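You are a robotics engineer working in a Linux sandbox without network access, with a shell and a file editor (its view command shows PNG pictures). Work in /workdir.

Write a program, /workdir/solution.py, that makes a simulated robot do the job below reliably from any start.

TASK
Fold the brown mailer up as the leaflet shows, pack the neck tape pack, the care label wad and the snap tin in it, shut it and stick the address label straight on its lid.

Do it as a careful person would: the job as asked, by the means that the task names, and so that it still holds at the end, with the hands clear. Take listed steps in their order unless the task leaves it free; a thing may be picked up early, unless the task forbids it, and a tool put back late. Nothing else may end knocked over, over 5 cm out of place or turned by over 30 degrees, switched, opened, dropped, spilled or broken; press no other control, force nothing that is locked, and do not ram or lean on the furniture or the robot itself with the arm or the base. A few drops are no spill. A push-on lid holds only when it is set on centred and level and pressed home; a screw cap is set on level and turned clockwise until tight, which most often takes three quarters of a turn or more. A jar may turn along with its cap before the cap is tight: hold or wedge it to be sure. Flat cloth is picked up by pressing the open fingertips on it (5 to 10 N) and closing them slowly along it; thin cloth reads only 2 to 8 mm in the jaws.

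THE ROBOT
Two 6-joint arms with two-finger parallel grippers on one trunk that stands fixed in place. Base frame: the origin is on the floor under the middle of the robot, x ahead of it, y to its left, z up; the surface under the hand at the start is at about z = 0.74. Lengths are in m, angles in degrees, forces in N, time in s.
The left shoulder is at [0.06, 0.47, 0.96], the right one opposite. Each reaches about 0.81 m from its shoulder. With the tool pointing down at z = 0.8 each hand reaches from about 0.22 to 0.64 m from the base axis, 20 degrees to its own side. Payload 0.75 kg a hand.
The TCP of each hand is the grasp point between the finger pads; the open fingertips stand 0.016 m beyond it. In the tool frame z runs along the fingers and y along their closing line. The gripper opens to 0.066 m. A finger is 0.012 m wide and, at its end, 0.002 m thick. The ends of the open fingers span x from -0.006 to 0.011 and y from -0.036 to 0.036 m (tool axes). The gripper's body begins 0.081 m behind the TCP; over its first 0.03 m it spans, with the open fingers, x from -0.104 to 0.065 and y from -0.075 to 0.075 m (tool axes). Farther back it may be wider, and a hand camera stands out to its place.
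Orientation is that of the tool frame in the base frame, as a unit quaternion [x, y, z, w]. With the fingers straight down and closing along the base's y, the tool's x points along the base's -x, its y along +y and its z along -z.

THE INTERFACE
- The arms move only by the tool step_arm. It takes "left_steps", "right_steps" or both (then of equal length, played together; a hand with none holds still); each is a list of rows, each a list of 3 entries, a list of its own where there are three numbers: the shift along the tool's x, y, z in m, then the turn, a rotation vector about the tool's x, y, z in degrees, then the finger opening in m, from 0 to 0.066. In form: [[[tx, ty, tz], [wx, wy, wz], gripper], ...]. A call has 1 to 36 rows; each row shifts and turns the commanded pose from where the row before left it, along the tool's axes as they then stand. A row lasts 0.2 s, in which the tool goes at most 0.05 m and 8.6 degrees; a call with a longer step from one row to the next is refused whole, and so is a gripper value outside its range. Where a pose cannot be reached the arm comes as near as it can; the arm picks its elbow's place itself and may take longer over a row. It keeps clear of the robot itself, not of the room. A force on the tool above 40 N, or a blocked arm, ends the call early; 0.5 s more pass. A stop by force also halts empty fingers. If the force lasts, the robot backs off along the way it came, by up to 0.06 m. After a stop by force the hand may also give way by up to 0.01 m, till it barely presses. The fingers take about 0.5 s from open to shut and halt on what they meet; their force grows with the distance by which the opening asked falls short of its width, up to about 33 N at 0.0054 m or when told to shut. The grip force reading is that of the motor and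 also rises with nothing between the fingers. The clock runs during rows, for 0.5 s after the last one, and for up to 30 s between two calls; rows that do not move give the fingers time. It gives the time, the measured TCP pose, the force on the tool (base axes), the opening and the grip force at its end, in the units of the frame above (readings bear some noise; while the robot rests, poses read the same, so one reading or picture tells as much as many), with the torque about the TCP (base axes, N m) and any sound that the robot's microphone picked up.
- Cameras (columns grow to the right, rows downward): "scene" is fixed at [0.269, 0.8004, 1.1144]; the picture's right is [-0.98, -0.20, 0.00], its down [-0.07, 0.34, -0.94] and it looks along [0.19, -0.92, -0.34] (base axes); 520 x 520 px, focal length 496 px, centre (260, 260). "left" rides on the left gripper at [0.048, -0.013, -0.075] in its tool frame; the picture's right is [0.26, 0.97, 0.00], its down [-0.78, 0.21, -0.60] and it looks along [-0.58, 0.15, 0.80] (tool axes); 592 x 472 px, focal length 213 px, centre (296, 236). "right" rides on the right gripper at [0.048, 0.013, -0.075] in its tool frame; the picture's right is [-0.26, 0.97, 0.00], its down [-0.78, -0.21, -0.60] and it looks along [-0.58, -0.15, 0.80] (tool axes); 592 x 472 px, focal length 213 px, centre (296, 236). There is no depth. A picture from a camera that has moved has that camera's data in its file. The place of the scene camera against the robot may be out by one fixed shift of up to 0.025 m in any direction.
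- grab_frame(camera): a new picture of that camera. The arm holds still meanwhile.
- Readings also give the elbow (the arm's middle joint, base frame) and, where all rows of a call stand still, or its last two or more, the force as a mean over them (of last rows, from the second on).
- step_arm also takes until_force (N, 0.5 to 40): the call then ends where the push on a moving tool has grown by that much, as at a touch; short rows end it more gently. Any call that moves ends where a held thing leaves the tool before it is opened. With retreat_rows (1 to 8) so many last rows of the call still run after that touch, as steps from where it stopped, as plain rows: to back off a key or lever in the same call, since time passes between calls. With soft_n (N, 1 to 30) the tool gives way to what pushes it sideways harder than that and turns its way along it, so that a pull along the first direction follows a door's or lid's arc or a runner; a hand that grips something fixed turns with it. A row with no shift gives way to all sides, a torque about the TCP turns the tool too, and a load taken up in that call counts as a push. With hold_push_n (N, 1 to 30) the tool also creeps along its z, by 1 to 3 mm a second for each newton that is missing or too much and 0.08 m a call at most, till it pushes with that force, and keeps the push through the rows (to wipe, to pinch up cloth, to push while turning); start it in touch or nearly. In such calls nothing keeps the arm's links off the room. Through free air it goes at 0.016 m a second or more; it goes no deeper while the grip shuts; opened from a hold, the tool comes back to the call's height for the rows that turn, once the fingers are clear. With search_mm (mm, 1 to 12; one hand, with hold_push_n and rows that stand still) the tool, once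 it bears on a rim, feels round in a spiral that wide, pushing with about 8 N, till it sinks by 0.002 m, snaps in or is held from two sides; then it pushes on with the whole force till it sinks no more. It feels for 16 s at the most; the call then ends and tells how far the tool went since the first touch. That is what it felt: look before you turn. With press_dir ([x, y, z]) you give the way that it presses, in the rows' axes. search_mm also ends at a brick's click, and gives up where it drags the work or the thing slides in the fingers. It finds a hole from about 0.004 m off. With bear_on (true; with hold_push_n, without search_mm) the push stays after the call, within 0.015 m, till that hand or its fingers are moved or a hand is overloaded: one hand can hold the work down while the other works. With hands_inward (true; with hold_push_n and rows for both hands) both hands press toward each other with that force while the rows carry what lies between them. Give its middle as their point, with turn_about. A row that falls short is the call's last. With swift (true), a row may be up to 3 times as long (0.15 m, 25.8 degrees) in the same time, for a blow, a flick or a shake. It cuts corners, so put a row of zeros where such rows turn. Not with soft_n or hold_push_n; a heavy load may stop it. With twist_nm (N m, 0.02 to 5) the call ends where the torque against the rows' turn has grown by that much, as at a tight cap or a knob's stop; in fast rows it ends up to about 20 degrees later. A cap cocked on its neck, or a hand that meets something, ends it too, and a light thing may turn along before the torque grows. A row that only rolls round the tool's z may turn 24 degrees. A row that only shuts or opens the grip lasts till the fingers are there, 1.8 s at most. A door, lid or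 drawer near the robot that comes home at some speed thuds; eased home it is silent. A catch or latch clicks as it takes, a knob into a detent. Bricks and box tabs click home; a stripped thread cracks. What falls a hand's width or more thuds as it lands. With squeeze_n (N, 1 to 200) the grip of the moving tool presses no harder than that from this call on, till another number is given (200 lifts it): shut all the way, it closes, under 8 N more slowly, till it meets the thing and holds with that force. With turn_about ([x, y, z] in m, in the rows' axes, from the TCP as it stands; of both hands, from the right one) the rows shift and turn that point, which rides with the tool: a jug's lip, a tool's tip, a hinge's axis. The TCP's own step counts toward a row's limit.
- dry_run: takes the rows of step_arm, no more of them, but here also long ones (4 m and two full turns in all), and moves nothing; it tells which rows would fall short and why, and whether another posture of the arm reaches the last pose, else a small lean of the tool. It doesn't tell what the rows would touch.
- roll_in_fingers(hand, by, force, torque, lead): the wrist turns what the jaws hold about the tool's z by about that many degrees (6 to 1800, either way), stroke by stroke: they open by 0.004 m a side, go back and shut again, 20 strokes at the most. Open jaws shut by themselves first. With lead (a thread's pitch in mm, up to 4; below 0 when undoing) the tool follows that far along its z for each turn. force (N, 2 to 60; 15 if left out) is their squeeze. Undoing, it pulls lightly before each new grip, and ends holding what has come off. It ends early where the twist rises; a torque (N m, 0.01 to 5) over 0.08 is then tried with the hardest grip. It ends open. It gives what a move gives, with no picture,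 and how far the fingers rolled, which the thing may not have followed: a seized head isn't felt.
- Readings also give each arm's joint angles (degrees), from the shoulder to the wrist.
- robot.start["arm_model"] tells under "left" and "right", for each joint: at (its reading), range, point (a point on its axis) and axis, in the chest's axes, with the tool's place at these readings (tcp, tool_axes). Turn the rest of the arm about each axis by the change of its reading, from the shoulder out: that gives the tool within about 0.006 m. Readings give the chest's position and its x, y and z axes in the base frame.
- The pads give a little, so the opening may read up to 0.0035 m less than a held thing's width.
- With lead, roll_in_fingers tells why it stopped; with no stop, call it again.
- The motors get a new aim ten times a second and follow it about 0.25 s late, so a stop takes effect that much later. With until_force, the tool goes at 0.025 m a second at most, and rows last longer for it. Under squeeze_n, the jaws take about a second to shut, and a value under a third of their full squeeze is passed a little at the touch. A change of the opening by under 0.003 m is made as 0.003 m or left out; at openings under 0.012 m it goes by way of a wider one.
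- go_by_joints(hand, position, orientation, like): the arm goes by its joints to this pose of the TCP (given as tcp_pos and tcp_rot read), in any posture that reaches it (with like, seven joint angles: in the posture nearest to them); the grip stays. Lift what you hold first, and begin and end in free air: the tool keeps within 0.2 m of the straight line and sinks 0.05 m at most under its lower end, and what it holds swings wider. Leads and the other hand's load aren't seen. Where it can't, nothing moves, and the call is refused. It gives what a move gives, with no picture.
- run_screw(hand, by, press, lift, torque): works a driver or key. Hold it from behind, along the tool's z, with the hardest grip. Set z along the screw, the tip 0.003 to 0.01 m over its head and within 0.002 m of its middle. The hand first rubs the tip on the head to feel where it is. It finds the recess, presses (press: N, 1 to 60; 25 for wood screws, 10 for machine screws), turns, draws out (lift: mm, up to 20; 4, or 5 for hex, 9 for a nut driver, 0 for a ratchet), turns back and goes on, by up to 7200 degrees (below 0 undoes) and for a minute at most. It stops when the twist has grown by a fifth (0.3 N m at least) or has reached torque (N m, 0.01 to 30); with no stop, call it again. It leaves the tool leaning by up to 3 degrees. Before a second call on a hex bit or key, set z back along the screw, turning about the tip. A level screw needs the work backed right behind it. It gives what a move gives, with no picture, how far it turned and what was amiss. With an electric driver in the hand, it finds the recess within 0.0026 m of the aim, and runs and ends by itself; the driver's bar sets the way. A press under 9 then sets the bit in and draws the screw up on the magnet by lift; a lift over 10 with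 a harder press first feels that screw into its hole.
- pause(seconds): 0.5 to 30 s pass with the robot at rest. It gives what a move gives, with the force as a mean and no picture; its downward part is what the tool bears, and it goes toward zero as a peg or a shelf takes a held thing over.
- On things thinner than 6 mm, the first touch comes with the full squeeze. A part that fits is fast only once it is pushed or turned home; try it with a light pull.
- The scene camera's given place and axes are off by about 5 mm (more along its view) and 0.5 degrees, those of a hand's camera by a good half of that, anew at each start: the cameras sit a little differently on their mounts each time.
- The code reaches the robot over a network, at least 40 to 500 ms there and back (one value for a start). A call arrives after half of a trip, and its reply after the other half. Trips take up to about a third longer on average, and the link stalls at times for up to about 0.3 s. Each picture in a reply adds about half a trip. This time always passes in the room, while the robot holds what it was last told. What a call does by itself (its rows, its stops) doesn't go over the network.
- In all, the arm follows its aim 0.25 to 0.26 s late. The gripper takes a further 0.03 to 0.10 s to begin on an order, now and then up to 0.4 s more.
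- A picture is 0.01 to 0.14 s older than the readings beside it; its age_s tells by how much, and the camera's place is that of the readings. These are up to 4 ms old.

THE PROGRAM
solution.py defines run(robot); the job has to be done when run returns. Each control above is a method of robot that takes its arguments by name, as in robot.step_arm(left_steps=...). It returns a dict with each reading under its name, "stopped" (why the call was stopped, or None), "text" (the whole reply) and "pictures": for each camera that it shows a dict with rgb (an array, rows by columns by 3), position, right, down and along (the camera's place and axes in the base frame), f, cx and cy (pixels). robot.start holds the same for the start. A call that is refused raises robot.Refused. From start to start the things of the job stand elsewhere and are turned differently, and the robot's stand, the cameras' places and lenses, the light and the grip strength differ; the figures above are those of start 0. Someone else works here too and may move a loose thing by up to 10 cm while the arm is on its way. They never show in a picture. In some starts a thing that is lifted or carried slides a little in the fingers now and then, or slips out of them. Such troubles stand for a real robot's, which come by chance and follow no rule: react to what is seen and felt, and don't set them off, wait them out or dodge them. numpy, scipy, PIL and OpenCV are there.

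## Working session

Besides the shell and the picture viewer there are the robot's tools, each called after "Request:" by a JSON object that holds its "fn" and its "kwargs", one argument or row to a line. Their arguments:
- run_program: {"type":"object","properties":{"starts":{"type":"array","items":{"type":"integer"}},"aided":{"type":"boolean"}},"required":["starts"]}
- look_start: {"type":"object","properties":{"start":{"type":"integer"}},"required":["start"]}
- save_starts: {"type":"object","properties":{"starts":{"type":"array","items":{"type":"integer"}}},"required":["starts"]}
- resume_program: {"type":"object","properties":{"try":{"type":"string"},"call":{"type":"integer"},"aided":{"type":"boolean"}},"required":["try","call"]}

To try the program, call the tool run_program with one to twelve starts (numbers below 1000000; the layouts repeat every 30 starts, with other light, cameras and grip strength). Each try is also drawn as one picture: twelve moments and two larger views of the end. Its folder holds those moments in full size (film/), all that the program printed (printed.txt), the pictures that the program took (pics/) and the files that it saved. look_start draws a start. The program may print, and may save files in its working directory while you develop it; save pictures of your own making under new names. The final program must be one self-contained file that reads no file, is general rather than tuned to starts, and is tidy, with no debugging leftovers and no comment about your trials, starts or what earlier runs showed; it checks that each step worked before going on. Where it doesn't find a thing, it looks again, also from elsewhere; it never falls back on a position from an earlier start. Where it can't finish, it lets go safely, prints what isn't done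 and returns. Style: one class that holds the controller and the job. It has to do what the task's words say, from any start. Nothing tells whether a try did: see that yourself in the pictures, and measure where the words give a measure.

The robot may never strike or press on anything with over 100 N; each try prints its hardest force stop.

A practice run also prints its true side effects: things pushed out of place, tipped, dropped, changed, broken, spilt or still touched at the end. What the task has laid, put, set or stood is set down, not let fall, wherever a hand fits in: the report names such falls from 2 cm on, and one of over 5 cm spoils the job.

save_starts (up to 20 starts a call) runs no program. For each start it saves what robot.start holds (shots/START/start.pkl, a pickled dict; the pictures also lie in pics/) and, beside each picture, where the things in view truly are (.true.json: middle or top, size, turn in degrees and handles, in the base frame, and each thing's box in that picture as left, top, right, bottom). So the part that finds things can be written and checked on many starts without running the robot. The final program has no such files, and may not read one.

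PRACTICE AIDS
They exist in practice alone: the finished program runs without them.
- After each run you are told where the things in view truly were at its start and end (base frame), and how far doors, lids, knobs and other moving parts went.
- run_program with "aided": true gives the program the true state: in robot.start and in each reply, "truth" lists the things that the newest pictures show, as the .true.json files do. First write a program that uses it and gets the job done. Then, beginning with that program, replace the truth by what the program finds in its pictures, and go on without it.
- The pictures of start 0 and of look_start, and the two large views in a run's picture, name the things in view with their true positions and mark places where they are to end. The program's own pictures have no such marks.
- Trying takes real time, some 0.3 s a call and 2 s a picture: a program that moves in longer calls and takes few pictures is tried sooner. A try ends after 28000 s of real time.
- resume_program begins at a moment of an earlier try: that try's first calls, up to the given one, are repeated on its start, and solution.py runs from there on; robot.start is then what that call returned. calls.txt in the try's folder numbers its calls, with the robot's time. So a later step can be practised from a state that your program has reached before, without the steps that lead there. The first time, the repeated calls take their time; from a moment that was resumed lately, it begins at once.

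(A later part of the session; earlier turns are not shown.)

```bash
cd /workdir && cat src/b_arm.py
```

```text
class MailerJob:
    def __init__(self, robot):
        self.robot = robot
        self.reading = robot.start
        self.shoulder = {h: np.array(robot.start["arm_model"][h]["point"][1]) + robot.start["chest position"]
                         for h in HANDS}
        self.errors = {h: np.zeros(len(ARM_SPREAD)) for h in HANDS}
        self.mount, self.command, self.aim, self.planned = {}, {}, {}, {}
        self.slack = {h: np.zeros(6) for h in HANDS}
        self.trim = {h: np.zeros((2, 6)) for h in HANDS}
        for h in HANDS:
            p, turn = self.read_pose(h)
            picture = robot.start["pictures"][h]
            self.mount[h] = (turn.T @ (picture["position"] - p), turn.T @ self.given_axes(picture))
            self.take_over(h, OPEN)
        self.box = np.zeros(3)
        self.angles = dict.fromkeys(PANELS, 0.0)
        self.scene_pose = None
        self.prepare_model()

    # ---------------------------------------------------------------- kinematics

    def chain(self, hand, q):
        """Joint axes, points on them, and the TCP's place and axes for these joint angles."""
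        s, shoulder = -SIDE[hand], self.shoulder[hand]
        waist = rz(s * q[0])
        upper = waist @ ry(q[1])
        fore = upper @ ry(q[2])
        elbow = shoulder + upper @ UPPER_ARM
        wrist = elbow + fore[:, 2] * FOREARM
        pitch = fore @ rz(s * q[3]) @ ry(q[4])
        turn = pitch @ rz(s * q[5])
        axes = np.array([s * UP, upper[:, 1], upper[:, 1], s * fore[:, 2], pitch[:, 1], s * turn[:, 2]])
        return axes, np.array([shoulder, shoulder, elbow, wrist, wrist, wrist]), wrist + turn[:, 2] * HAND, turn

    def solve(self, hand, p, turn, near=None):
        """Joint angles that put the TCP there, or None where it is too far."""
        s = -SIDE[hand]
        wrist = p - turn[:, 2] * HAND - self.shoulder[hand]
        upper, offset = np.linalg.norm(UPPER_ARM), np.arctan2(UPPER_ARM[0], UPPER_ARM[2])
        cosine = (wrist @ wrist - upper ** 2 - FOREARM ** 2) / (2 * upper * FOREARM)
        if abs(cosine) > 1:
            return None
        bend = np.arccos(cosine)
        lean = np.arctan2(np.hypot(*wrist[:2]), wrist[2]) - np.arctan2(FOREARM * np.sin(bend), upper + FOREARM * cosine)
        waist, q1, q2 = np.degrees([np.arctan2(wrist[1], wrist[0]), lean - offset, bend + offset])
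        m = (rz(waist) @ ry(q1 + q2)).T @ turn
        a, b, c = np.degrees([np.arctan2(m[1, 2], m[0, 2]), np.arccos(np.clip(m[2, 2], -1, 1)),
                              np.arctan2(m[2, 1], -m[2, 0])])
        ways = [np.array([s * waist, q1, q2, s * a, b, s * c]),
                np.array([s * waist, q1, q2, wrap(s * a + 180), -b, wrap(s * c + 180)])]
        return ways[0] if near is None else min(ways, key=lambda q: abs(wrap(q - near)).sum())

    def load(self, hand, q):
        """The torque that the arm's own weight puts on each joint."""
        axes, points, _, turn = self.chain(hand, q)
        masses = ((1, 0.8, 0.25 * points[1] + 0.75 * points[2]), (2, 0.75, (points[2] + points[3]) / 2),
                  (4, 0.75, points[3] + 0.085 * turn[:, 2]))
        torque = np.zeros(6)
        for last, mass, middle in masses:
            arm = middle - points
            torque[:last + 1] += (9.8 * mass * (arm[:, 0] * axes[:, 1] - arm[:, 1] * axes[:, 0]))[:last + 1]
        return torque

    def joint_errors(self, hand, q, errors):
        torque = self.load(hand, q)
        shift = errors[:6].copy()
        shift[1:5] += errors[6:10] * torque[1:5]
        shift[3:5] += errors[10:12] * np.tanh(torque[3:5] / 0.05)
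        return shift

    def true_pose(self, hand, q, errors=None):
        """Where the TCP truly is at these joint readings."""
        errors = self.errors[hand] if errors is None else errors
        p, turn = self.chain(hand, q + self.joint_errors(hand, q, errors))[2:]
        tilt = rot([*errors[21:23], 0])
        return self.shoulder[hand] + errors[18:21] + tilt @ (p - self.shoulder[hand]), tilt @ turn

    def joints_for(self, hand, tip, turn, near=None):
        """The joint readings at which the fingertips truly stand there, or None out of reach."""
        errors = self.errors[hand]
        back = rot([*errors[21:23], 0]).T
        p = self.shoulder[hand] + back @ (tip - TIP * turn[:, 2] - self.shoulder[hand] - errors[18:21])
        q = self.solve(hand, p, back @ turn, near)
        if q is None:
            return None
        q = q - self.joint_errors(hand, q, errors)
        return q if np.all((q > RANGES[:, 0]) & (q < RANGES[:, 1])) else None

    def read_pose(self, hand):
        turn = Rotation.from_quat(self.reading[f"{hand}_tcp_rot"]).as_matrix()
        return np.array(self.reading[f"{hand}_tcp_pos"]), turn

    def joints(self, hand):
        coarse = np.delete(self.reading[f"{hand}_joint angles"], 2)
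        fine = self.solve(hand, *self.read_pose(hand), coarse)
        return coarse if fine is None or abs(fine - coarse).max() > 1 else (fine + coarse) / 2

    def tip(self, hand):
        """The true place of the fingertips and the tool's axes."""
        p, turn = self.true_pose(hand, self.joints(hand))
        return p + TIP * turn[:, 2], turn

    # ---------------------------------------------------------------- motion

    def take_over(self, hand, gap):
        """Carries on from the measured pose, which is what the robot commands after a stop."""
        self.command[hand] = self.read_pose(hand)
        self.aim[hand] = Aim(*self.tip(hand), gap)
        self.planned[hand] = self.joints(hand)

    def jump(self, hand, tip, turn):
        """Goes by the joints to a pose in free air, which also pins down the commanded pose."""
        q = self.joints_for(hand, tip, turn)
        p, axes = self.chain(hand, q)[2:]
        self.reading = self.robot.go_by_joints(hand=hand, position=p.tolist(), like=np.insert(q, 2, 0).tolist(),
                                               orientation=Rotation.from_matrix(axes).as_quat().tolist())
        self.take_over(hand, self.aim[hand].gap)
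        if not self.reading["stopped"]:
            self.command[hand] = (p, axes)

    def lead(self, hand, q, slack):
        """How far the command has to lead each joint against its friction and sag."""
        torque = self.load(hand, q)
        friction = np.array([0.19, 0.5 + 0.08 * abs(torque[1]), 0.45, 0.18, 0.27, 0.17])
        sag = np.array([0, 0.2, 0.17, 0, 0.1, 0]) + np.array([0, 0.17, 0, 0.8, 0.55, 0]) * torque
        share = (slack + 1) / 2
        return slack * friction - sag + (1 - share) * self.trim[hand][0] + share * self.trim[hand][1]

    def give(self, hand, q, aim):
        """How far the command has to lie beyond each joint for the fingertips to push as the aim asks."""
        axes, points = self.chain(hand, q)[:2]
        return np.cross(axes, aim.p - points) @ np.asarray(aim.push) / STIFFNESS

    def rows_to(self, hand, aims):
        """Rows of step_arm that take the hand through these aims, one row each."""
        poses, q, slack = [], self.planned[hand], self.slack[hand]
        wanted = q + self.give(hand, q, self.aim[hand])
        for aim in aims:
            before, q = q, self.joints_for(hand, aim.p, aim.turn, q)
            if q is None or abs(q - before).max() > 60:
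                raise Setback(f"the {hand} hand cannot reach {np.round(aim.p, 3)}")
            before, wanted = wanted, q + self.give(hand, q, aim)
            slack = np.clip(slack + (wanted - before) / 0.08, -1, 1)
            poses.append((*self.chain(hand, wanted + self.lead(hand, q, slack))[2:], aim.gap))
        rows, (p, turn) = [], self.command[hand]
        for goal, axes, gap in poses:
            shift, spin = turn.T @ (goal - p), rotvec(turn.T @ axes)
            scale = max(1.0, np.linalg.norm(shift) / 0.049, np.linalg.norm(spin) / 8.5)
            rows.append([(shift / scale).tolist(), (spin / scale).tolist(), float(gap)])
            p, turn = p + turn @ shift / scale, turn @ rot(spin / scale)
        return rows, (p, turn), q, slack

    def move(self, paths, speed=0.12, spin=35.0, wait=0, free=True, **options):
        """Takes the hands through their aims together, in straight lines. Returns False after a stop by force."""
        paths = {h: [path] if isinstance(path, Aim) else list(path) for h, path in paths.items()}
        steps, last = {h: [] for h in paths}, {h: self.aim[h] for h in paths}
        for i in range(max(map(len, paths.values()))):
            goals = {h: path[min(i, len(path) - 1)] for h, path in paths.items()}
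            turns = {h: rotvec(last[h].turn.T @ goals[h].turn) for h in paths}
            count = max(max(np.linalg.norm(goals[h].p - last[h].p) / speed, np.linalg.norm(turns[h]) / spin)
                        for h in paths)
            count = max(1, int(np.ceil(count / ROW_TIME - 1e-6)))
            for h, goal in goals.items():
                a, gap = last[h], last[h].gap if goal.gap is None else goal.gap
                steps[h] += [Aim(a.p + (goal.p - a.p) * t, a.turn @ rot(turns[h] * t), gap,
                                 np.add(a.push, np.subtract(goal.push, a.push) * t))
                             for t in np.arange(1, count + 1) / count]
                last[h] = steps[h][-1]
        for h in paths:
            steps[h] += [last[h]] * wait
            self.rows_to(h, steps[h][::2] + steps[h][-1:])
        for first in range(0, max(map(len, steps.values())), 36):
            plans = {h: self.rows_to(h, steps[h][first:first + 36]) for h in paths}
            self.reading = self.robot.step_arm(**{f"{h}_steps": plan[0] for h, plan in plans.items()}, **options)
            for h, (rows, self.command[h], self.planned[h], self.slack[h]) in plans.items():
                self.aim[h] = steps[h][first + len(rows) - 1]
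            if self.reading["stopped"]:
                self.after_stop(paths)
                return False
        if free:
            for h in paths:
                self.learn_friction(h, 0.4)
        return True

    def after_stop(self, hands):
        for h in hands:
            self.take_over(h, self.aim[h].gap)

    def learn_friction(self, hand, gain):
        miss = self.planned[hand] - self.joints(hand)
        for row, way in enumerate((-1, 1)):
            driven = self.slack[hand] * way > 0.99
            self.trim[hand][row] = np.clip(self.trim[hand][row] + gain * miss * driven, -1.0, 1.0)

    def settle(self, *hands, within=0.0012, tries=3):
        """Nudges the joints until the fingertips stand at their aims."""
        for _ in range(tries):
            off = [h for h in hands if np.linalg.norm(self.tip(h)[0] - self.aim[h].p) > within]
            if not off:
                return
            for h in off:
                self.learn_friction(h, 0.5)
                self.planned[h] = self.joints(h)
            self.move({h: self.aim[h] for h in off}, wait=1)

    def relax(self, hand):
        """Takes the lead against friction out of the command, so that the joints do not creep."""
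        self.slack[hand] = np.zeros(6)
        rows, self.command[hand] = self.rows_to(hand, [self.aim[hand]])[:2]
        self.reading = self.robot.step_arm(**{f"{hand}_steps": rows})

    def grip(self, hand, gap, wait=2, **options):
        """Works the fingers alone and returns the opening that they reach."""
        self.aim[hand] = self.aim[hand]._replace(gap=gap)
        self.reading = self.robot.step_arm(**{f"{hand}_steps": [[[0, 0, 0], [0, 0, 0], gap]] * wait}, **options)
        if self.reading["stopped"]:
            self.after_stop([hand])
        return self.reading[f"{hand}_finger_gap"]
```

```bash
cd /workdir && cat src/b2_room.py
```

```text
    # ---------------------------------------------------------------- clearances

    def placed(self, aim, side, box=None):
        """An aim in the room, from one in the box frame that is written for work on the left side."""
        box, mirror = self.box if box is None else box, np.diag([1, side, 1])
        return moved(Aim(mirror @ aim.p, mirror @ aim.turn @ mirror, aim.gap, mirror @ aim.push), rz(box[2]), (*box[:2], TABLE))

    def play(self, hand, *aims, **options):
        """Takes a hand through aims in the box frame; they are written for the left hand and mirrored for the right."""
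        return self.move({hand: [self.placed(aim, SIDE[hand]) for aim in aims]}, **options)

    def press_on(self, hand, aim, force, above=0.06):
        """Brings the shut fingers down on the card and leaves them pressing."""
        self.reach(hand, drawn_back(aim, above))
        self.play(hand, shifted(aim, UP * 0.004), speed=0.08)
        self.play(hand, pushing(aim, 0, 0, -force), speed=0.02, free=False, wait=1)
        self.relax(hand)

    def let_up(self, *hands, back=0.06):
        self.move({h: pushing(shifted(self.aim[h], UP * 0.006), 0, 0, 0) for h in hands}, speed=0.02, free=False)
        self.move({h: drawn_back(self.aim[h], back) for h in hands})

    def riding(self, aim, panel, angles):
        """Where an aim on the flat blank goes with its panel."""
        return moved(aim, *self.folded(angles)[panel])

    @staticmethod
    def hull(aim, fingers=FINGER[FINGER[:, 2] < -0.025], body=GRIPPER_BODY):
        """Points on the gripper's hull, all but the ends of the fingers."""
        fingers = fingers + (0, aim.gap / 2, 0)
        return aim.p + np.vstack([fingers, fingers * (1, -1, 1), body]) @ aim.turn.T

    def touching(self, aim, panel, angles, inside=False):
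        """The aim, moved square to a panel until the fingers just touch its outer (or inner) face."""
        turn, shift = self.folded(angles)[panel]
        flat = (self.hull(aim, FINGER, np.zeros((0, 3))) - shift) @ turn
        cells = np.clip(flat[:, :2] * 2000 + (300.5, 500.5), 0, 999).astype(int)
        heights = flat[self.cover[cells[:, 0], cells[:, 1]] == list(PANELS).index(panel) + 1, 2]
        return shifted(aim, turn[:, 2] * (CARD - heights.min() if inside else -heights.max()))

    def card_points(self, angles, box=None):
        """Points all over the mailer when it is folded so."""
        return self.place_points(self.folded(angles, box), *self.face)

    def comfort(self, hand, aim):
        """How far, in degrees, the arm stays from its joint stops and awkward postures at this aim."""
        q = self.joints_for(hand, aim.p, aim.turn)
        hull = self.hull(aim)
        if q is None or hull[hull[:, 2] < PLINTH[1], 0].min(initial=1) < PLINTH[0] or hull[:, 2].min() < TABLE + 0.006:
            return -1.0
        if self.obstacles.query(hull, distance_upper_bound=0.02)[0].min() < 0.015:
            return -2.0
        return min((q - RANGES[:, 0]).min(), (RANGES[:, 1] - q).min(), q[2] - 25, q[4] - 8)

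    def travel(self, hand, goal):
        """Goes to an aim in free air by turning the joints, swerving toward the resting place as far as needed."""
        rest = self.rest_aim(hand)
        first, last, home = self.planned[hand], *(self.joints_for(hand, aim.p, aim.turn) for aim in (goal, rest))
        if last is None:
            raise Setback(f"the {hand} hand cannot reach {np.round(goal.p, 3)}")
        things = cKDTree(np.vstack([self.card_points(self.angles, self.box), self.obstacles.data,
                                    self.hull(self.aim[OTHER[hand]])]))

        def room(aim):
            hull = self.hull(aim, FINGER[::3])
            return min(things.query(hull, distance_upper_bound=0.04)[0].min(), 0.03, hull[:, 2].min() - TABLE,
                       np.maximum(hull[:, 0] - PLINTH[0], hull[:, 2] - PLINTH[1]).min() + 0.02)

        routes = []
        for pull in (0.0, 0.2, 0.4, 0.7, 1.0):
            corners = [first, *(q + pull * (home - q) * (1, 1, 1, 1, 1, 0.5) for q in (first, last)), last]
            aims = []
            for a, b in zip(corners, corners[1:]):
                for q in np.linspace(a, b, int(np.ceil(max(abs(b - a) / (4, 4, 5, 7, 7, 7.5)))) + 1)[1:]:
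                    p, turn = self.true_pose(hand, q)
                    aims.append(Aim(p + TIP * turn[:, 2], turn, goal.gap))
            routes.append((min(map(room, aims + [goal])), -pull, aims + [goal]))
            if routes[-1][0] > min(room(goal), room(self.aim[hand])) - 0.003:
                break
        return self.move({hand: max(routes, key=lambda route: route[:2])[2]}, speed=0.24, spin=42)

    def reach(self, hand, aim):
        return self.travel(hand, self.placed(aim, SIDE[hand]))
```

```bash
cd /workdir && cat src/c_see.py
```

```text
    # ---------------------------------------------------------------- the mailer's shape

    def prepare_model(self):
        """Sample points along all panel edges, and a map of which panel covers each place of the blank."""
        self.cover = np.zeros((1000, 1000), np.uint8)
        points, normals, owners = [], [], []
        outlines = [(i, panel.outline, 1) for i, panel in enumerate(PANELS.values())] + [(0, s, -1) for s in SLOTS]
        for index, outline, way in outlines:
            corners = np.round((outline[:, ::-1] * 2000 + (500, 300)) * 16).astype(np.int32)
            cv2.fillPoly(self.cover, [corners], index + 1 if way > 0 else 0, shift=4)
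            way *= np.sign(cv2.contourArea(outline.astype(np.float32), True))
            for a, b in zip(outline, np.roll(outline, -1, 0)):
                length = np.linalg.norm(b - a)
                if length > 0.006:
                    along = (b - a) / length
                    for x in np.linspace(0.002, length - 0.002, int(length / 0.003)):
                        points.append([*(a + along * x), CARD / 2])
                        normals.append([way * along[1], -way * along[0], 0])
                        owners.append(index)
        self.edge = (np.array(points), np.array(normals), np.array(owners))
        cells = np.argwhere(self.cover[::14, ::14]) * 14
        inside = np.c_[(cells - (300, 500)) / 2000, np.full(len(cells), CARD / 2)]
        self.face = (np.vstack([inside, points[::2]]), np.r_[self.cover[tuple(cells.T)] - 1, owners[::2]])

    @staticmethod
    def folded(angles, box=None):
        """For each panel the rotation and shift that take the flat blank's points to the box frame (or the room)."""
        frames = {}
        for name, panel in PANELS.items():
            if panel.parent is None:
                tilt, heel = ry(angles.get("floor", 0.0)), PANELS["back"].hinge
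                shift = heel - tilt @ heel + UP * angles.get("lift", 0.0) / 1000
                frames[name] = (tilt, shift) if box is None else (rz(box[2]) @ tilt, rz(box[2]) @ shift + (*box[:2], TABLE))
                continue
            turn, shift = frames[panel.parent]
            fold = rot(np.array([panel.out[1], -panel.out[0], 0]) * angles.get(name, 0.0))
            frames[name] = (turn @ fold, shift + turn @ (panel.hinge - fold @ panel.hinge))
        return frames

    def depth_of_card(self, frames, eye, rays):
        """How far along each ray the nearest panel lies (inf where there is none), and which it is."""
        nearest, which = np.full(len(rays), np.inf), np.full(len(rays), -1)
        for index, (turn, shift) in enumerate(frames.values()):
            start, way = turn.T @ (eye - shift), rays @ turn
            for height in (0.0, CARD):
                reach = (height - start[2]) / np.where(abs(way[:, 2]) < 1e-6, 1e-6, way[:, 2])
                cell = np.clip((start[:2] + way[:, :2] * reach[:, None]) * 2000 + (300.5, 500.5), 0, 999).astype(int)
                hit = (self.cover[cell[:, 0], cell[:, 1]] == index + 1) & (reach > 0) & (reach < nearest)
                nearest[hit], which[hit] = reach[hit], index
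        return nearest, which

    def to_room(self, point):
        return np.array([*self.box[:2], TABLE]) + rz(self.box[2]) @ np.asarray(point, float)

    def to_box(self, point):
        return (point - np.array([*self.box[:2], TABLE])) @ rz(self.box[2])

    # ---------------------------------------------------------------- pictures

    @staticmethod
    def given_axes(picture):
        return Rotation.from_matrix(np.stack([picture[k] for k in ("right", "down", "along")], 1)).as_matrix()

    def camera_pose(self, view, errors=None):
        hand = view["camera"]
        if hand == "scene":
            return self.scene_pose or (view["position"], self.given_axes(view))
        errors = self.errors[hand] if errors is None else errors
        p, turn = self.true_pose(hand, view["q"], errors)
        place, axes = self.mount[hand]
        return p + turn @ (place + errors[12:15]), turn @ rot(errors[15:18]) @ axes

    def look(self, camera):
        """A new picture with the camera's true pose and the layers that the fits need."""
        view = dict(self.robot.grab_frame(camera=camera)["pictures"][camera], camera=camera)
        if camera in HANDS:
            place, axes = self.mount[camera]
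            turn = self.given_axes(view) @ axes.T
            q = self.solve(camera, view["position"] - turn @ place, turn, self.joints(camera))
            view["q"] = self.joints(camera) if q is None else q
        view["pose"] = self.camera_pose(view)
        return self.with_layers(view)

    @staticmethod
    def with_layers(view):
        rgb = cv2.GaussianBlur(view["rgb"].astype(np.float32), (0, 0), 0.7)
        dark = cv2.morphologyEx((rgb.max(-1) < 60).astype(np.uint8), cv2.MORPH_OPEN, np.ones((7, 7), np.uint8))
        view.update(blue=rgb[..., 2], brown=(rgb[..., 0] - rgb[..., 2]) / (rgb.sum(-1) + 30),
                    dark=cv2.dilate(dark, np.ones((7, 7), np.uint8)))
        grey = np.percentile(view["brown"][view["dark"] == 0], 15) if (view["dark"] == 0).any() else 0.0
        view["card"] = np.clip((view["brown"] - grey - 0.085) / 0.03, -1, 1) * (view["dark"] == 0)
        return view

    @staticmethod
    def project(view, points, pose=None):
        """Pixels (column, row) and depth of points in the room."""
        eye, axes = pose or view["pose"]
        local = (points - eye) @ axes
        pixels = view["f"] * local[..., :2] / np.maximum(local[..., 2:], 1e-3) + (view["cx"] - 0.5, view["cy"] - 0.5)
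        return pixels, local[..., 2]

    @staticmethod
    def rays(view, pixels, pose=None):
        flat = (np.asarray(pixels, float) - (view["cx"] - 0.5, view["cy"] - 0.5)) / view["f"]
        return unit(np.concatenate([flat, np.ones_like(flat[..., :1])], -1) @ (pose or view["pose"])[1].T)

    @staticmethod
    def sample(layer, pixels, order=1):
        return map_coordinates(layer, [pixels[..., 1], pixels[..., 0]], order=order, mode="nearest")

    def in_sight(self, view, pixels, depth, margin=3):
        rows, columns = view["dark"].shape
        return (depth > 0.02) & np.all((pixels > margin) & (pixels < (columns - margin - 1, rows - margin - 1)), -1)

    def place_points(self, frames, points, owners):
        turns, shifts = (np.array(part) for part in zip(*frames.values()))
        return np.einsum("nij,nj->ni", turns[owners], points) + shifts[owners]

    def match_outline(self, view, frames, radius, pose=None):
        """Finds the card's outline against its background within so many pixels of where the model has it."""
        pose = pose or view["pose"]
        points, normals, owners = self.edge

        def seen(flat):
            return self.project(view, self.place_points(frames, flat, owners), pose)

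        pixels, depth = seen(points)
        across = unit(seen(points + np.cross(normals, UP) * 1e-4)[0] - pixels)[:, ::-1] * (-1, 1)
        across *= np.sign(((seen(points + normals * 1e-4)[0] - pixels) * across).sum(1))[:, None]
        points = points + np.sign(((seen(points + UP * 1e-4)[0] - pixels) * across).sum(1))[:, None] * UP * CARD / 2
        pixels, depth = seen(points)
        keep = self.in_sight(view, pixels, depth)
        for gap in (1.2, 3.0):
            beside = self.rays(view, pixels + across * gap, pose)
            keep &= np.isinf(self.depth_of_card(frames, pose[0], beside)[0])
        points, owners, pixels, across = points[keep], owners[keep], pixels[keep], across[keep]
        steps = np.arange(-radius - 3, radius + 3.01, 0.5)
        line = pixels[:, None] + across[:, None] * steps[:, None]
        blue, brown, dark = self.sample(view["blue"], line), self.sample(view["brown"], line), self.sample(view["dark"], line, 0)
        slope, steps = blue[:, 7:-5] - blue[:, 5:-7], steps[6:-6]
        fading = np.maximum(brown[:, :-12] - brown[:, 12:], brown[:, 2:-10] - brown[:, 8:-4])
        score = slope * (fading > 0.04) * (dark[:, 6:-6] == 0) * (1 - 0.3 * abs(steps) / radius)
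        each, best = np.arange(len(score)), score.argmax(1)
        found = (score[each, best] > 4) & (best > 0) & (best < len(steps) - 1)
        best = np.clip(best, 1, len(steps) - 2)
        a, b, c = (slope[each, best + k] for k in (-1, 0, 1))
        offset = steps[best] + 0.5 * np.clip(0.5 * (a - c) / np.minimum(a - 2 * b + c, -1e-6), -1, 1)
        return points[found], owners[found], (pixels + across * offset[:, None])[found], across[found]

    @staticmethod
    def adjust(misfit, x, spread, noise=None, rounds=3, prior=None):
        """Gauss-Newton with a prior; with a noise level the misfits are weighed robustly. Gives x and its information."""
        prior = np.zeros(len(x)) if prior is None else prior
        for _ in range(rounds):
            r = misfit(x)
            slopes = np.stack([(misfit(x + step) - r) / 0.01 for step in np.diag(spread * 0.01)], 1)
            weight = np.ones(len(r)) if noise is None else 1 / (1 + (r / noise) ** 2) / (2 * noise) ** 2
            information = slopes.T @ (slopes * weight[:, None]) + np.eye(len(x))
            x = x - spread * np.linalg.solve(information, slopes.T @ (weight * r) + (x - prior) / spread)
        return x, information / np.outer(spread, spread)

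    def fit_camera(self, view, spread, radii=(16, 12, 8, 5, 3, 2)):
        """The camera's pose as the mailer's outline tells it, with its information, or None."""
        frames, (eye, axes) = self.folded(self.angles, self.box), view["pose"]
        x = np.zeros(6)
        for radius in radii:
            points, owners, pixels, across = self.match_outline(view, frames, radius, (eye + x[:3], rot(x[3:]) @ axes))
            if len(points) < 60:
                return None
            placed = self.place_points(frames, points, owners)

            def misfit(y):
                return ((self.project(view, placed, (eye + y[:3], rot(y[3:]) @ axes))[0] - pixels) * across).sum(1)

            x, information = self.adjust(misfit, x, np.repeat(spread, 3), radius / 4, 4)
        if np.median(abs(misfit(x))) > 0.45:
            return None
        return eye + x[:3], rot(x[3:]) @ axes, information

    def fit_mailer(self, views, names=(), shift=0.004, give=10.0, radii=(10, 6, 3, 2)):
        """Refines the mailer's place and the named folds from its outline. Returns how well each is known."""
        start = np.r_[self.box, [self.angles[n] for n in names]]
        spread = np.r_[shift, shift, shift * 400, np.full(len(names), give)]
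        x = start.copy()

        def frames_at(y):
            return self.folded({**self.angles, **dict(zip(names, y[3:]))}, y[:3])

        for radius in radii:
            matches = [self.match_outline(view, frames_at(x), radius) for view in views]

            def misfit(y):
                frames = frames_at(y)
                return np.concatenate([((self.project(view, self.place_points(frames, points, owners))[0] - pixels)
                                        * across).sum(1) for view, (points, owners, pixels, across) in zip(views, matches)])

            x, information = self.adjust(misfit, x, spread, max(radius / 4, 0.7), prior=start)
        self.box = x[:3]
        self.angles.update(zip(names, x[3:]))
        return np.sqrt(np.diag(np.linalg.inv(information)))

    def silhouette(self, view, frames, names=PANELS):
        """Which pixels these panels cover."""
        eye, axes = view["pose"]
        mask = np.zeros(view["dark"].shape, np.uint8)
        for name in names:
            turn, shift = frames[name]
            outline = PANELS[name].outline
            local = (np.c_[outline, np.full(len(outline), CARD / 2)] @ turn.T + shift - eye) @ axes
            corners = []
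            for a, b in zip(local, np.roll(local, -1, 0)):
                if a[2] > NEAR:
                    corners.append(a)
                if (a[2] > NEAR) != (b[2] > NEAR):
                    corners.append(a + (b - a) * (NEAR - a[2]) / (b[2] - a[2]))
            if corners:
                corners = np.array(corners)
                pixels = view["f"] * corners[:, :2] / corners[:, 2:] + (view["cx"] - 0.5, view["cy"] - 0.5)
                cv2.fillPoly(mask, [np.round(pixels * 4).astype(np.int32)], 1, shift=2)
        return mask

    def agreement(self, views, angles, box):
        """Brown pixels less other pixels under the mailer's silhouette."""
        frames = self.folded(angles, box)
        return sum(float(view["card"][self.silhouette(view, frames) > 0].sum()) for view in views)

    def scan_folds(self, views, ranges, step=5.0):
        """Rough folds from the silhouette: each named fold is tried over its range, twice round."""
        for name, (low, high) in list(ranges.items()) * min(2, len(ranges)):
            tried = np.arange(low, high + step / 2, step)
            scores = np.array([self.agreement(views, {**self.angles, name: angle}, self.box) for angle in tried])
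            self.angles[name] = tried[np.argmax(scores - 3 * abs(tried - self.angles.get(name, 0.0)))]

    # ---------------------------------------------------------------- finding the blank and calibrating on it

    def top_view(self, view, layer, corner, size, cell, height):
        """A layer of the picture as seen from above on a level plane, and where it is in sight."""
        x, y = np.meshgrid(corner[0] + cell * np.arange(size[0]), corner[1] + cell * np.arange(size[1]), indexing="ij")
        pixels, depth = self.project(view, np.stack([x, y, np.full_like(x, height)], -1))
        maps = np.clip(pixels, -10, 2000).astype(np.float32)
        return cv2.remap(layer, maps, None, cv2.INTER_LINEAR), self.in_sight(view, pixels, depth)

    def find_blank(self, views):
        """Rough place of the flat blank: where its shape covers the most brown and the least of the table."""
        corner, cell, evidence = np.array([-0.2, -0.8]), 0.004, np.zeros((320, 400), np.float32)
        for view in views:
            brown, seen = self.top_view(view, view["brown"], corner, evidence.shape, cell, TABLE + CARD)
            seen &= self.top_view(view, view["dark"], corner, evidence.shape, cell, TABLE + CARD)[0] == 0
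            if seen[80:220, 100:300].sum() > 500:
                low, high = np.percentile(brown[80:220, 100:300][seen[80:220, 100:300]], (15, 97))
                evidence += seen * np.clip((brown - (low + high) / 2) / max(high - low, 0.05) * 4, -1, 1)
        best = (-np.inf,)
        for yaw in range(-180, 180, 3):
            shape = np.zeros((161, 161), np.float32)
            for panel in PANELS.values():
                cv2.fillPoly(shape, [np.round((panel.outline @ rz(yaw)[:2, :2].T / cell + 80)[:, ::-1]).astype(np.int32)], 1)
            shape = 2 * shape - cv2.dilate(shape, np.ones((9, 9), np.uint8))
            _, score, _, (column, row) = cv2.minMaxLoc(cv2.matchTemplate(evidence, shape, cv2.TM_CCORR))
            best = max(best, (score / (shape > 0).sum(), *(corner + cell * (np.array([row, column]) + 80)), yaw))
        self.box = np.array(best[1:])
        return best[0] > 0.6

    def sight_on_blank(self, view, spread):
        """Notes with the picture where the camera stood against the blank."""
        fit = self.fit_camera(view, spread)
        if fit is None:
            return False
        back = np.kron(np.eye(2), rz(-self.box[2]))
        doubt = back @ np.linalg.inv(fit[2]) @ back.T + np.diag([0.0003] * 3 + [0.06] * 3) ** 2
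        view["sighting"] = (self.to_box(fit[0]), rz(-self.box[2]) @ fit[1], np.linalg.inv(np.linalg.cholesky(doubt)))
        return True

    def calibrate(self, views):
        """Solves for both arms' errors and the blank's place from the sightings. Returns each one's misfit."""
        n = len(ARM_SPREAD)
        known = {}

        def misfit(x):
            parts = []
            for index, view in enumerate(views):
                errors = x[:n] if view["camera"] == "left" else x[n:2 * n]
                key = (index, errors.tobytes())
                if key not in known:
                    known[key] = self.camera_pose(view, errors)
                eye, axes = known[key]
                place, turn, weight = view["sighting"]
                back = rz(-x[-1])
                skew = np.degrees(cv2.Rodrigues(back @ axes @ turn.T)[0].ravel())
                parts.append(weight @ np.r_[back @ (eye - (*x[-3:-1], TABLE)) - place, skew])
            return np.concatenate(parts)

        x = np.r_[self.errors["left"], self.errors["right"], self.box]
        spread = np.r_[ARM_SPREAD, ARM_SPREAD, 0.05, 0.05, 10]
        x = self.adjust(misfit, x, spread, rounds=2, prior=np.r_[np.zeros(2 * n), self.box])[0]
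        self.errors, self.box = {"left": x[:n], "right": x[n:2 * n]}, x[-3:]
        for h in HANDS:
            p, turn = self.true_pose(h, self.planned[h])
            self.aim[h] = self.aim[h]._replace(p=p + TIP * turn[:, 2], turn=turn)
        return np.linalg.norm(misfit(x).reshape(-1, 6), axis=1)
```

```bash
cd /workdir && cat src/d_job.py dev.py mock.py
```

```text
    # ---------------------------------------------------------------- the job

    def facing(self, hand, heading, lean=0.0, roll=0.0):
        """Tool axes: fingers down and leant toward the heading, the camera on the side they lean away from."""
        return rz(heading) @ ry(-lean) @ DOWN @ rz(roll)

    def rest_aim(self, hand):
        return Aim(np.array([0.33, SIDE[hand] * 0.36, 0.98]), self.facing(hand, -SIDE[hand] * 40))

    def survey(self):
        """Finds the blank, and uses its known shape to learn where the hands and cameras truly are."""
        for h in sorted(HANDS, key=lambda h: -SIDE[h] * self.aim[h].p[1]):
            self.jump(h, np.array([0.33, SIDE[h] * 0.2, 1.0]), self.facing(h, -SIDE[h] * 25, -8))
        self.move({h: self.aim[h]._replace(gap=0.0) for h in HANDS}, wait=2)
        views = [self.look(h) for h in HANDS]
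        if not self.find_blank(views):
            raise Setback("the mailer was not found")
        self.move({h: self.rest_aim(h) for h in HANDS}, speed=0.2)
        scene = self.look("scene")
        sightings = []
        for h in HANDS:
            s = SIDE[h]
            for u, v, w, heading, lean, roll in ((0.10, 0.05, 0.20, 30, 0, 0), (0.09, -0.02, 0.11, 50, 25, 0),
                                                 (0.04, 0.04, 0.07, 60, 12, 70), (0.02, 0.10, 0.10, 60, -5, 20),
                                                 (0.0, 0.06, 0.08, 60, 10, -45), (0.08, 0.13, 0.06, 50, 15, 80),
                                                 (-0.03, 0.10, 0.13, 70, 20, -20)):
                tip = self.to_room((u, s * v, w))
                for extra in (0, 8, 16, 24, 32):
                    turn = self.facing(h, -s * heading, lean + extra, s * -roll)
                    q = self.joints_for(h, tip, turn)
                    if q is not None and q[2] > 25 and q[1] < 62:
                        self.move({h: Aim(tip, turn)}, speed=0.18, spin=40, wait=1)
                        view = self.look(h)
                        if self.sight_on_blank(view, (0.01, 3.0)):
                            sightings.append(view)
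                        break
            self.move({h: [Aim(self.aim[h].p * (1, 1, 0) + (0, 0, 0.93), self.aim[h].turn), self.rest_aim(h)]}, speed=0.2)
        misfits = self.calibrate(sightings)
        print(len(sightings), np.round(misfits, 1))
        self.sightings = sightings
        self.scene0 = scene


import pickle as _pk, time as _time, os as _os
np.set_printoptions(linewidth=220, suppress=True, precision=1)
class Spy:
    strict=True
    def __init__(s, robot):
        s.r=robot; s.start=robot.start; s.Refused=robot.Refused; s.n=0; s.truth={}; s.last=robot.start; s.note(robot.start); s.pics=0; s.job=None
    def note(s, r):
        for t in r.get('truth') or []: s.truth[t['name'].replace('brown mailer ','')]=dict(t,n=s.n)
    def __getattr__(s, name):
        f=getattr(s.r,name)
        def g(**k):
            r=f(**k); s.n+=1; s.note(r); s.last=r
            if r.get('stopped'):
                say('  STOP',s.n,name,r['stopped'][:110])
                if s.strict: raise SystemExit
            for line in r['text'].split('\n'):
                if not line.startswith(('time_s','left_','right_','chest','left joints','right joints','taken','stopped','stops so far')): say('  text',s.n,line[:160])
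            return r
        return g
_out=open('out.txt','w')
_log=open('moves.pkl','wb')
def say(*a):
    import builtins; builtins.print(*a,file=_out,flush=True)
print=say
SHORT={'front wall':'F','back wall':'B','lid':'L','tuck flap':'T','left front ear':'lfe','left back ear':'lbe','right front ear':'rfe','right back ear':'rbe','left outer wall':'lo','left wall top':'lt','left inner wall':'li','right outer wall':'ro','right wall top':'rt','right inner wall':'ri','left lid wing':'lw','right lid wing':'rw'}
LONG={'front wall':'front','back wall':'back','lid':'lid','tuck flap':'tuck','left outer wall':'left outer','left wall top':'left top','left inner wall':'left inner','right outer wall':'right outer','right wall top':'right top','right inner wall':'right inner','left lid wing':'left wing','right lid wing':'right wing'}
class Dev(MailerJob):
    def __init__(s, robot, state=None):
        s.spy=Spy(robot); s.k=0
        if state is None: super().__init__(s.spy)
        else:
            d=_pk.load(open(state,'rb')); s.__dict__.update(d['d']); s.aim={h:Aim(*a) for h,a in s.aim.items()}; s.spy.n=d['n']; s.spy.truth=d['truth']; s.robot=s.spy; s.prepare_model(); s.truth_obstacles()
    def move(s,paths,**k):
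        ok=super().move(paths,**k)
        if ok:
            for h in paths:
                q=s.joints(h); qc=s.solve(h,*s.command[h],q)
                if qc is not None: _pk.dump((h,q,qc,s.planned[h],s.slack[h].copy(),s.force(h),np.array(s.reading[f'{h}_torque']),k.get('wait',0),k.get('free',True)),_log); _log.flush()
        return ok
    def mark(s, name):
        d={k:v for k,v in s.__dict__.items() if k not in('robot','spy','cover','edge','face','obstacles','k')}
        d['aim']={h:tuple(a) for h,a in s.aim.items()}
        d['reading']={k:v for k,v in s.reading.items() if k!='pictures'}
        _pk.dump(dict(d=d,n=s.spy.n,truth=s.spy.truth),open(f'{name}.pkl','wb')); say('MARK',name,'call',s.spy.n,'t',s.reading['time_s'])
    def tell(s, tag=''):
        T=s.spy.truth; m=T.get('brown mailer'); o=''
        if m: o+=f"box {m['centre']} {m['yaw']+90:.0f} t{m['tilt']} "
        o+=' '.join(f"{SHORT[k]}={t['now']:.0f}"+('' if t['n']==s.spy.n else '?') for k,t in sorted(T.items(),key=lambda kv:list(SHORT).index(kv[0]) if kv[0] in SHORT else 0) if k in SHORT and abs(t['now'])>0.7)
        say(f'[{s.spy.n}]',tag,o,'|',' '.join(f"{h[0]}{s.to_box(s.tip(h)[0])*1000} F{np.round(s.force(h)).astype(int)}" for h in HANDS if s.tip(h)[0][2]<0.96))
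    def snap(s, tag, *cams):
        vs=[]; n0=s.spy.n
        for c in cams or ('scene',):
            v=s.look(c); vs.append(v); s.k+=1
            im=v['rgb'] if c=='scene' else v['rgb'][::-1,::-1]
            im=np.ascontiguousarray(im[...,::-1]); cv2.putText(im,f'{s.k} {tag}',(6,18),0,0.6,(0,255,255),2); cv2.imwrite(f's{s.k:03d}.png',im)
        for t in s.spy.truth.values():
            if t['n']>n0: t['n']=s.spy.n
        s.tell(tag); return vs
    def true_angles(s):
        for k,t in s.spy.truth.items():
            if k in SHORT: s.angles[LONG.get(k,k)]=t['now']
    def B(s,u,v,w): return s.to_room(np.array([u,v,w])/1000)
    def F(s,hand,heading,lean=0,roll=0): return s.facing(hand,heading+s.box[2],lean,roll)
    def go(s,hand,uvw,turn=None,gap=None,push=(0,0,0),**k):
        return s.move({hand:Aim(s.B(*uvw),s.aim[hand].turn if turn is None else turn,gap,push)},**k)
    def path(s,hand,pts,turn=None,gap=None,push=(0,0,0),**k):
        return s.move({hand:[Aim(s.B(*p),s.aim[hand].turn if turn is None else turn,gap,push) for p in pts]},**k)
    def hold(s,hand,u,v,turn,force=6,w=3,top=60):
        s.go(hand,(u,v,top),turn,0); s.go(hand,(u,v,w+5)); s.settle(hand)
        s.go(hand,(u,v,w),push=(0,0,-force),speed=0.02,free=False,wait=1); s.relax(hand)
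    def force(s,h): return np.array(s.reading[f'{h}_wrist_force'])
    def W(s,hand,heading,lean,at):
        c=[s.F(hand,heading,lean,r) for r in (90,-90)]
        return min(c,key=lambda R:abs(s.solve(hand,s.B(*at)-TIP*R[:,2],R)[[3,5]].sum()))
    def fgo(s,hand,pts,turn=None,gap=0.04,fwd=None,**k):
        """moves the rear finger's tip; pts are (u,v,w) or (u,v,w,turn); fwd: tool y sign of the rear finger"""
        aims=[]
        for p in pts:
            R=p[3] if len(p)>3 and p[3] is not None else turn
            aims.append(Aim(s.B(*p[:3])-R[:,1]*fwd*gap/2,R,gap,rz(s.box[2])@p[4] if len(p)>4 else (0,0,0)))
        ok=s.move({hand:aims},**k); t,R=s.tip(hand)
        s.fin=s.to_box(t+R[:,1]*fwd*gap/2)*1000
        say('    finger',s.fin,s.force(hand)); return ok
    def Wv(s,lean,side=0,roll=0): return rz(s.box[2])@ry(-side)@rx(-lean)@DOWN@rz(roll)
    def down(s,aims,force,above=0.05):
        s.move({h:a._replace(p=a.p-a.turn[:,2]*above) for h,a in aims.items()},speed=0.15)
        s.move({h:a._replace(p=a.p+UP*0.004) for h,a in aims.items()},speed=0.08)
        s.move({h:a._replace(push=(0,0,-force)) for h,a in aims.items()},speed=0.02,free=False,wait=1)
    def off(s,*hands,back=0.06):
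        s.move({h:[s.aim[h]._replace(p=s.aim[h].p+UP*0.006,push=(0,0,0))] for h in hands},speed=0.02,free=False)
        s.move({h:s.aim[h]._replace(p=s.aim[h].p-s.aim[h].turn[:,2]*back) for h in hands})
    def ready(s,h): return s.placed(pose((-20,190,170),facing(-75,42),66),SIDE[h])
    def view(s,tag,names=(),**guess):
        for h in HANDS: s.travel(h,s.ready(h))
        vs=s.snap(tag,'left','right'); s.angles.update({k.replace('_',' '):v for k,v in guess.items()})
        sd=s.fit_mailer(vs,names,radii=(20,12,6,3,2)); say('   fit',s.box*(1000,1000,1),{k:round(float(v),1) for k,v in s.angles.items() if v},sd[3:])
        _pk.dump((vs,s.box,dict(s.angles),dict(s.spy.truth)),open(f'view_{tag}.pkl','wb'))
    def truth_obstacles(s):
        pts=[]
        for c,yaw,size in (((0.416,-0.287),-94,(120,118,75)),((0.355,-0.283),-94,(89,44,76)),((0.481,0.392),134,(110,190,26))):
            p=block((-size[0]/2,size[0]/2),(-size[1]/2,size[1]/2),(-size[2],0),8); pts.append(p@rz(yaw).T+(*c,TABLE))
        for z in np.arange(0,0.27,0.01): pts.append(np.c_[np.full(40,0.67+z*0.55),np.linspace(-0.2,0.2,40),np.full(40,TABLE+z)])
        s.obstacles=cKDTree(np.vstack(pts))
"""runs an experiment's motions without the robot: python3 mock.py eN.py"""
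import sys,numpy as np
from off import load
g,_=load()
from scipy.spatial.transform import Rotation
from scipy.spatial import cKDTree
Dev=g['Dev']; Job=g['MailerJob']
class Mock(Dev):
    def __init__(s,robot,state=None):
        class R: start={}; Refused=Exception
        super().__init__(R(),state); s.robot=s; s.log=[]
    def step_arm(s,**k): return dict(s.reading,stopped=None,left_finger_gap=0.003,right_finger_gap=0.003)
    def pause(s,**k): return s.reading
    def joints(s,h): return s.planned[h]
    def rows_to(s,hand,aims):
        try: out=Job.rows_to(s,hand,aims)
        except g['Setback']:
            for a in aims:
                if s.joints_for(hand,a.p,a.turn) is None: print('  UNREACHABLE',hand,s.to_box(a.p)*1000,s.solve(hand,a.p-0.016*a.turn[:,2],a.turn)); break
            raise
        s.log+=[(hand,a) for a in aims]; return out
    def move(s,paths,**k):
        s.log=[]; Job.move(s,paths,**k)
        import traceback; ln=[f.lineno for f in traceback.extract_stack() if f.filename==sys.argv[1]][-1]
        for h in paths:
            A=[a for hh,a in s.log if hh==h]; H=np.vstack([s.hull(a) for a in A[::2]])
            q=np.array([s.joints_for(h,a.p,a.turn) for a in A[::2]]); R=g['RANGES']
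            m=np.c_[np.minimum(q-R[:,0],R[:,1]-q),q[:,2]-25,q[:,4]-8].min(0)
            pl=np.maximum(H[:,0]-0.184,H[:,2]-0.86).min()*1000; ob=s.obstacles.query(H)[0].min()*1000; low=(H[:,2].min()-0.74)*1000
            ot=cKDTree(s.hull(s.aim[g['OTHER'][h]])).query(H)[0].min()*1000
            w=[f'{n}={v:.0f}' for n,v,lim in ((f'ease(j{m.argmin()})',m.min(),8),('plinth',pl,8),('obst',ob,15),('low',low,8),('other',ot,25)) if v<lim]
            if w: print('  line',ln,h,*w)
        return True
    def look(s,c): return None
    def snap(s,*a): return []
    def tell(s,*a): pass
    def mark(s,*a): pass
    def fit_mailer(s,*a,**k): return np.zeros(9)
    def view(s,tag,names=(),**guess):
        for h in g['HANDS']: s.travel(h,s.ready(h))
        s.angles.update({k.replace('_',' '):v for k,v in guess.items()})
g['Dev']=Mock; g['say']=lambda *a:None
exec(compile(open(sys.argv[1]).read(),sys.argv[1],'exec'),g)
try: g['run'](None); print('mock ok')
except g['Setback'] as e:
    import traceback; print('FAILED line',[f.lineno for f in traceback.extract_tb(e.__traceback__) if f.filename==sys.argv[1]],e)
```

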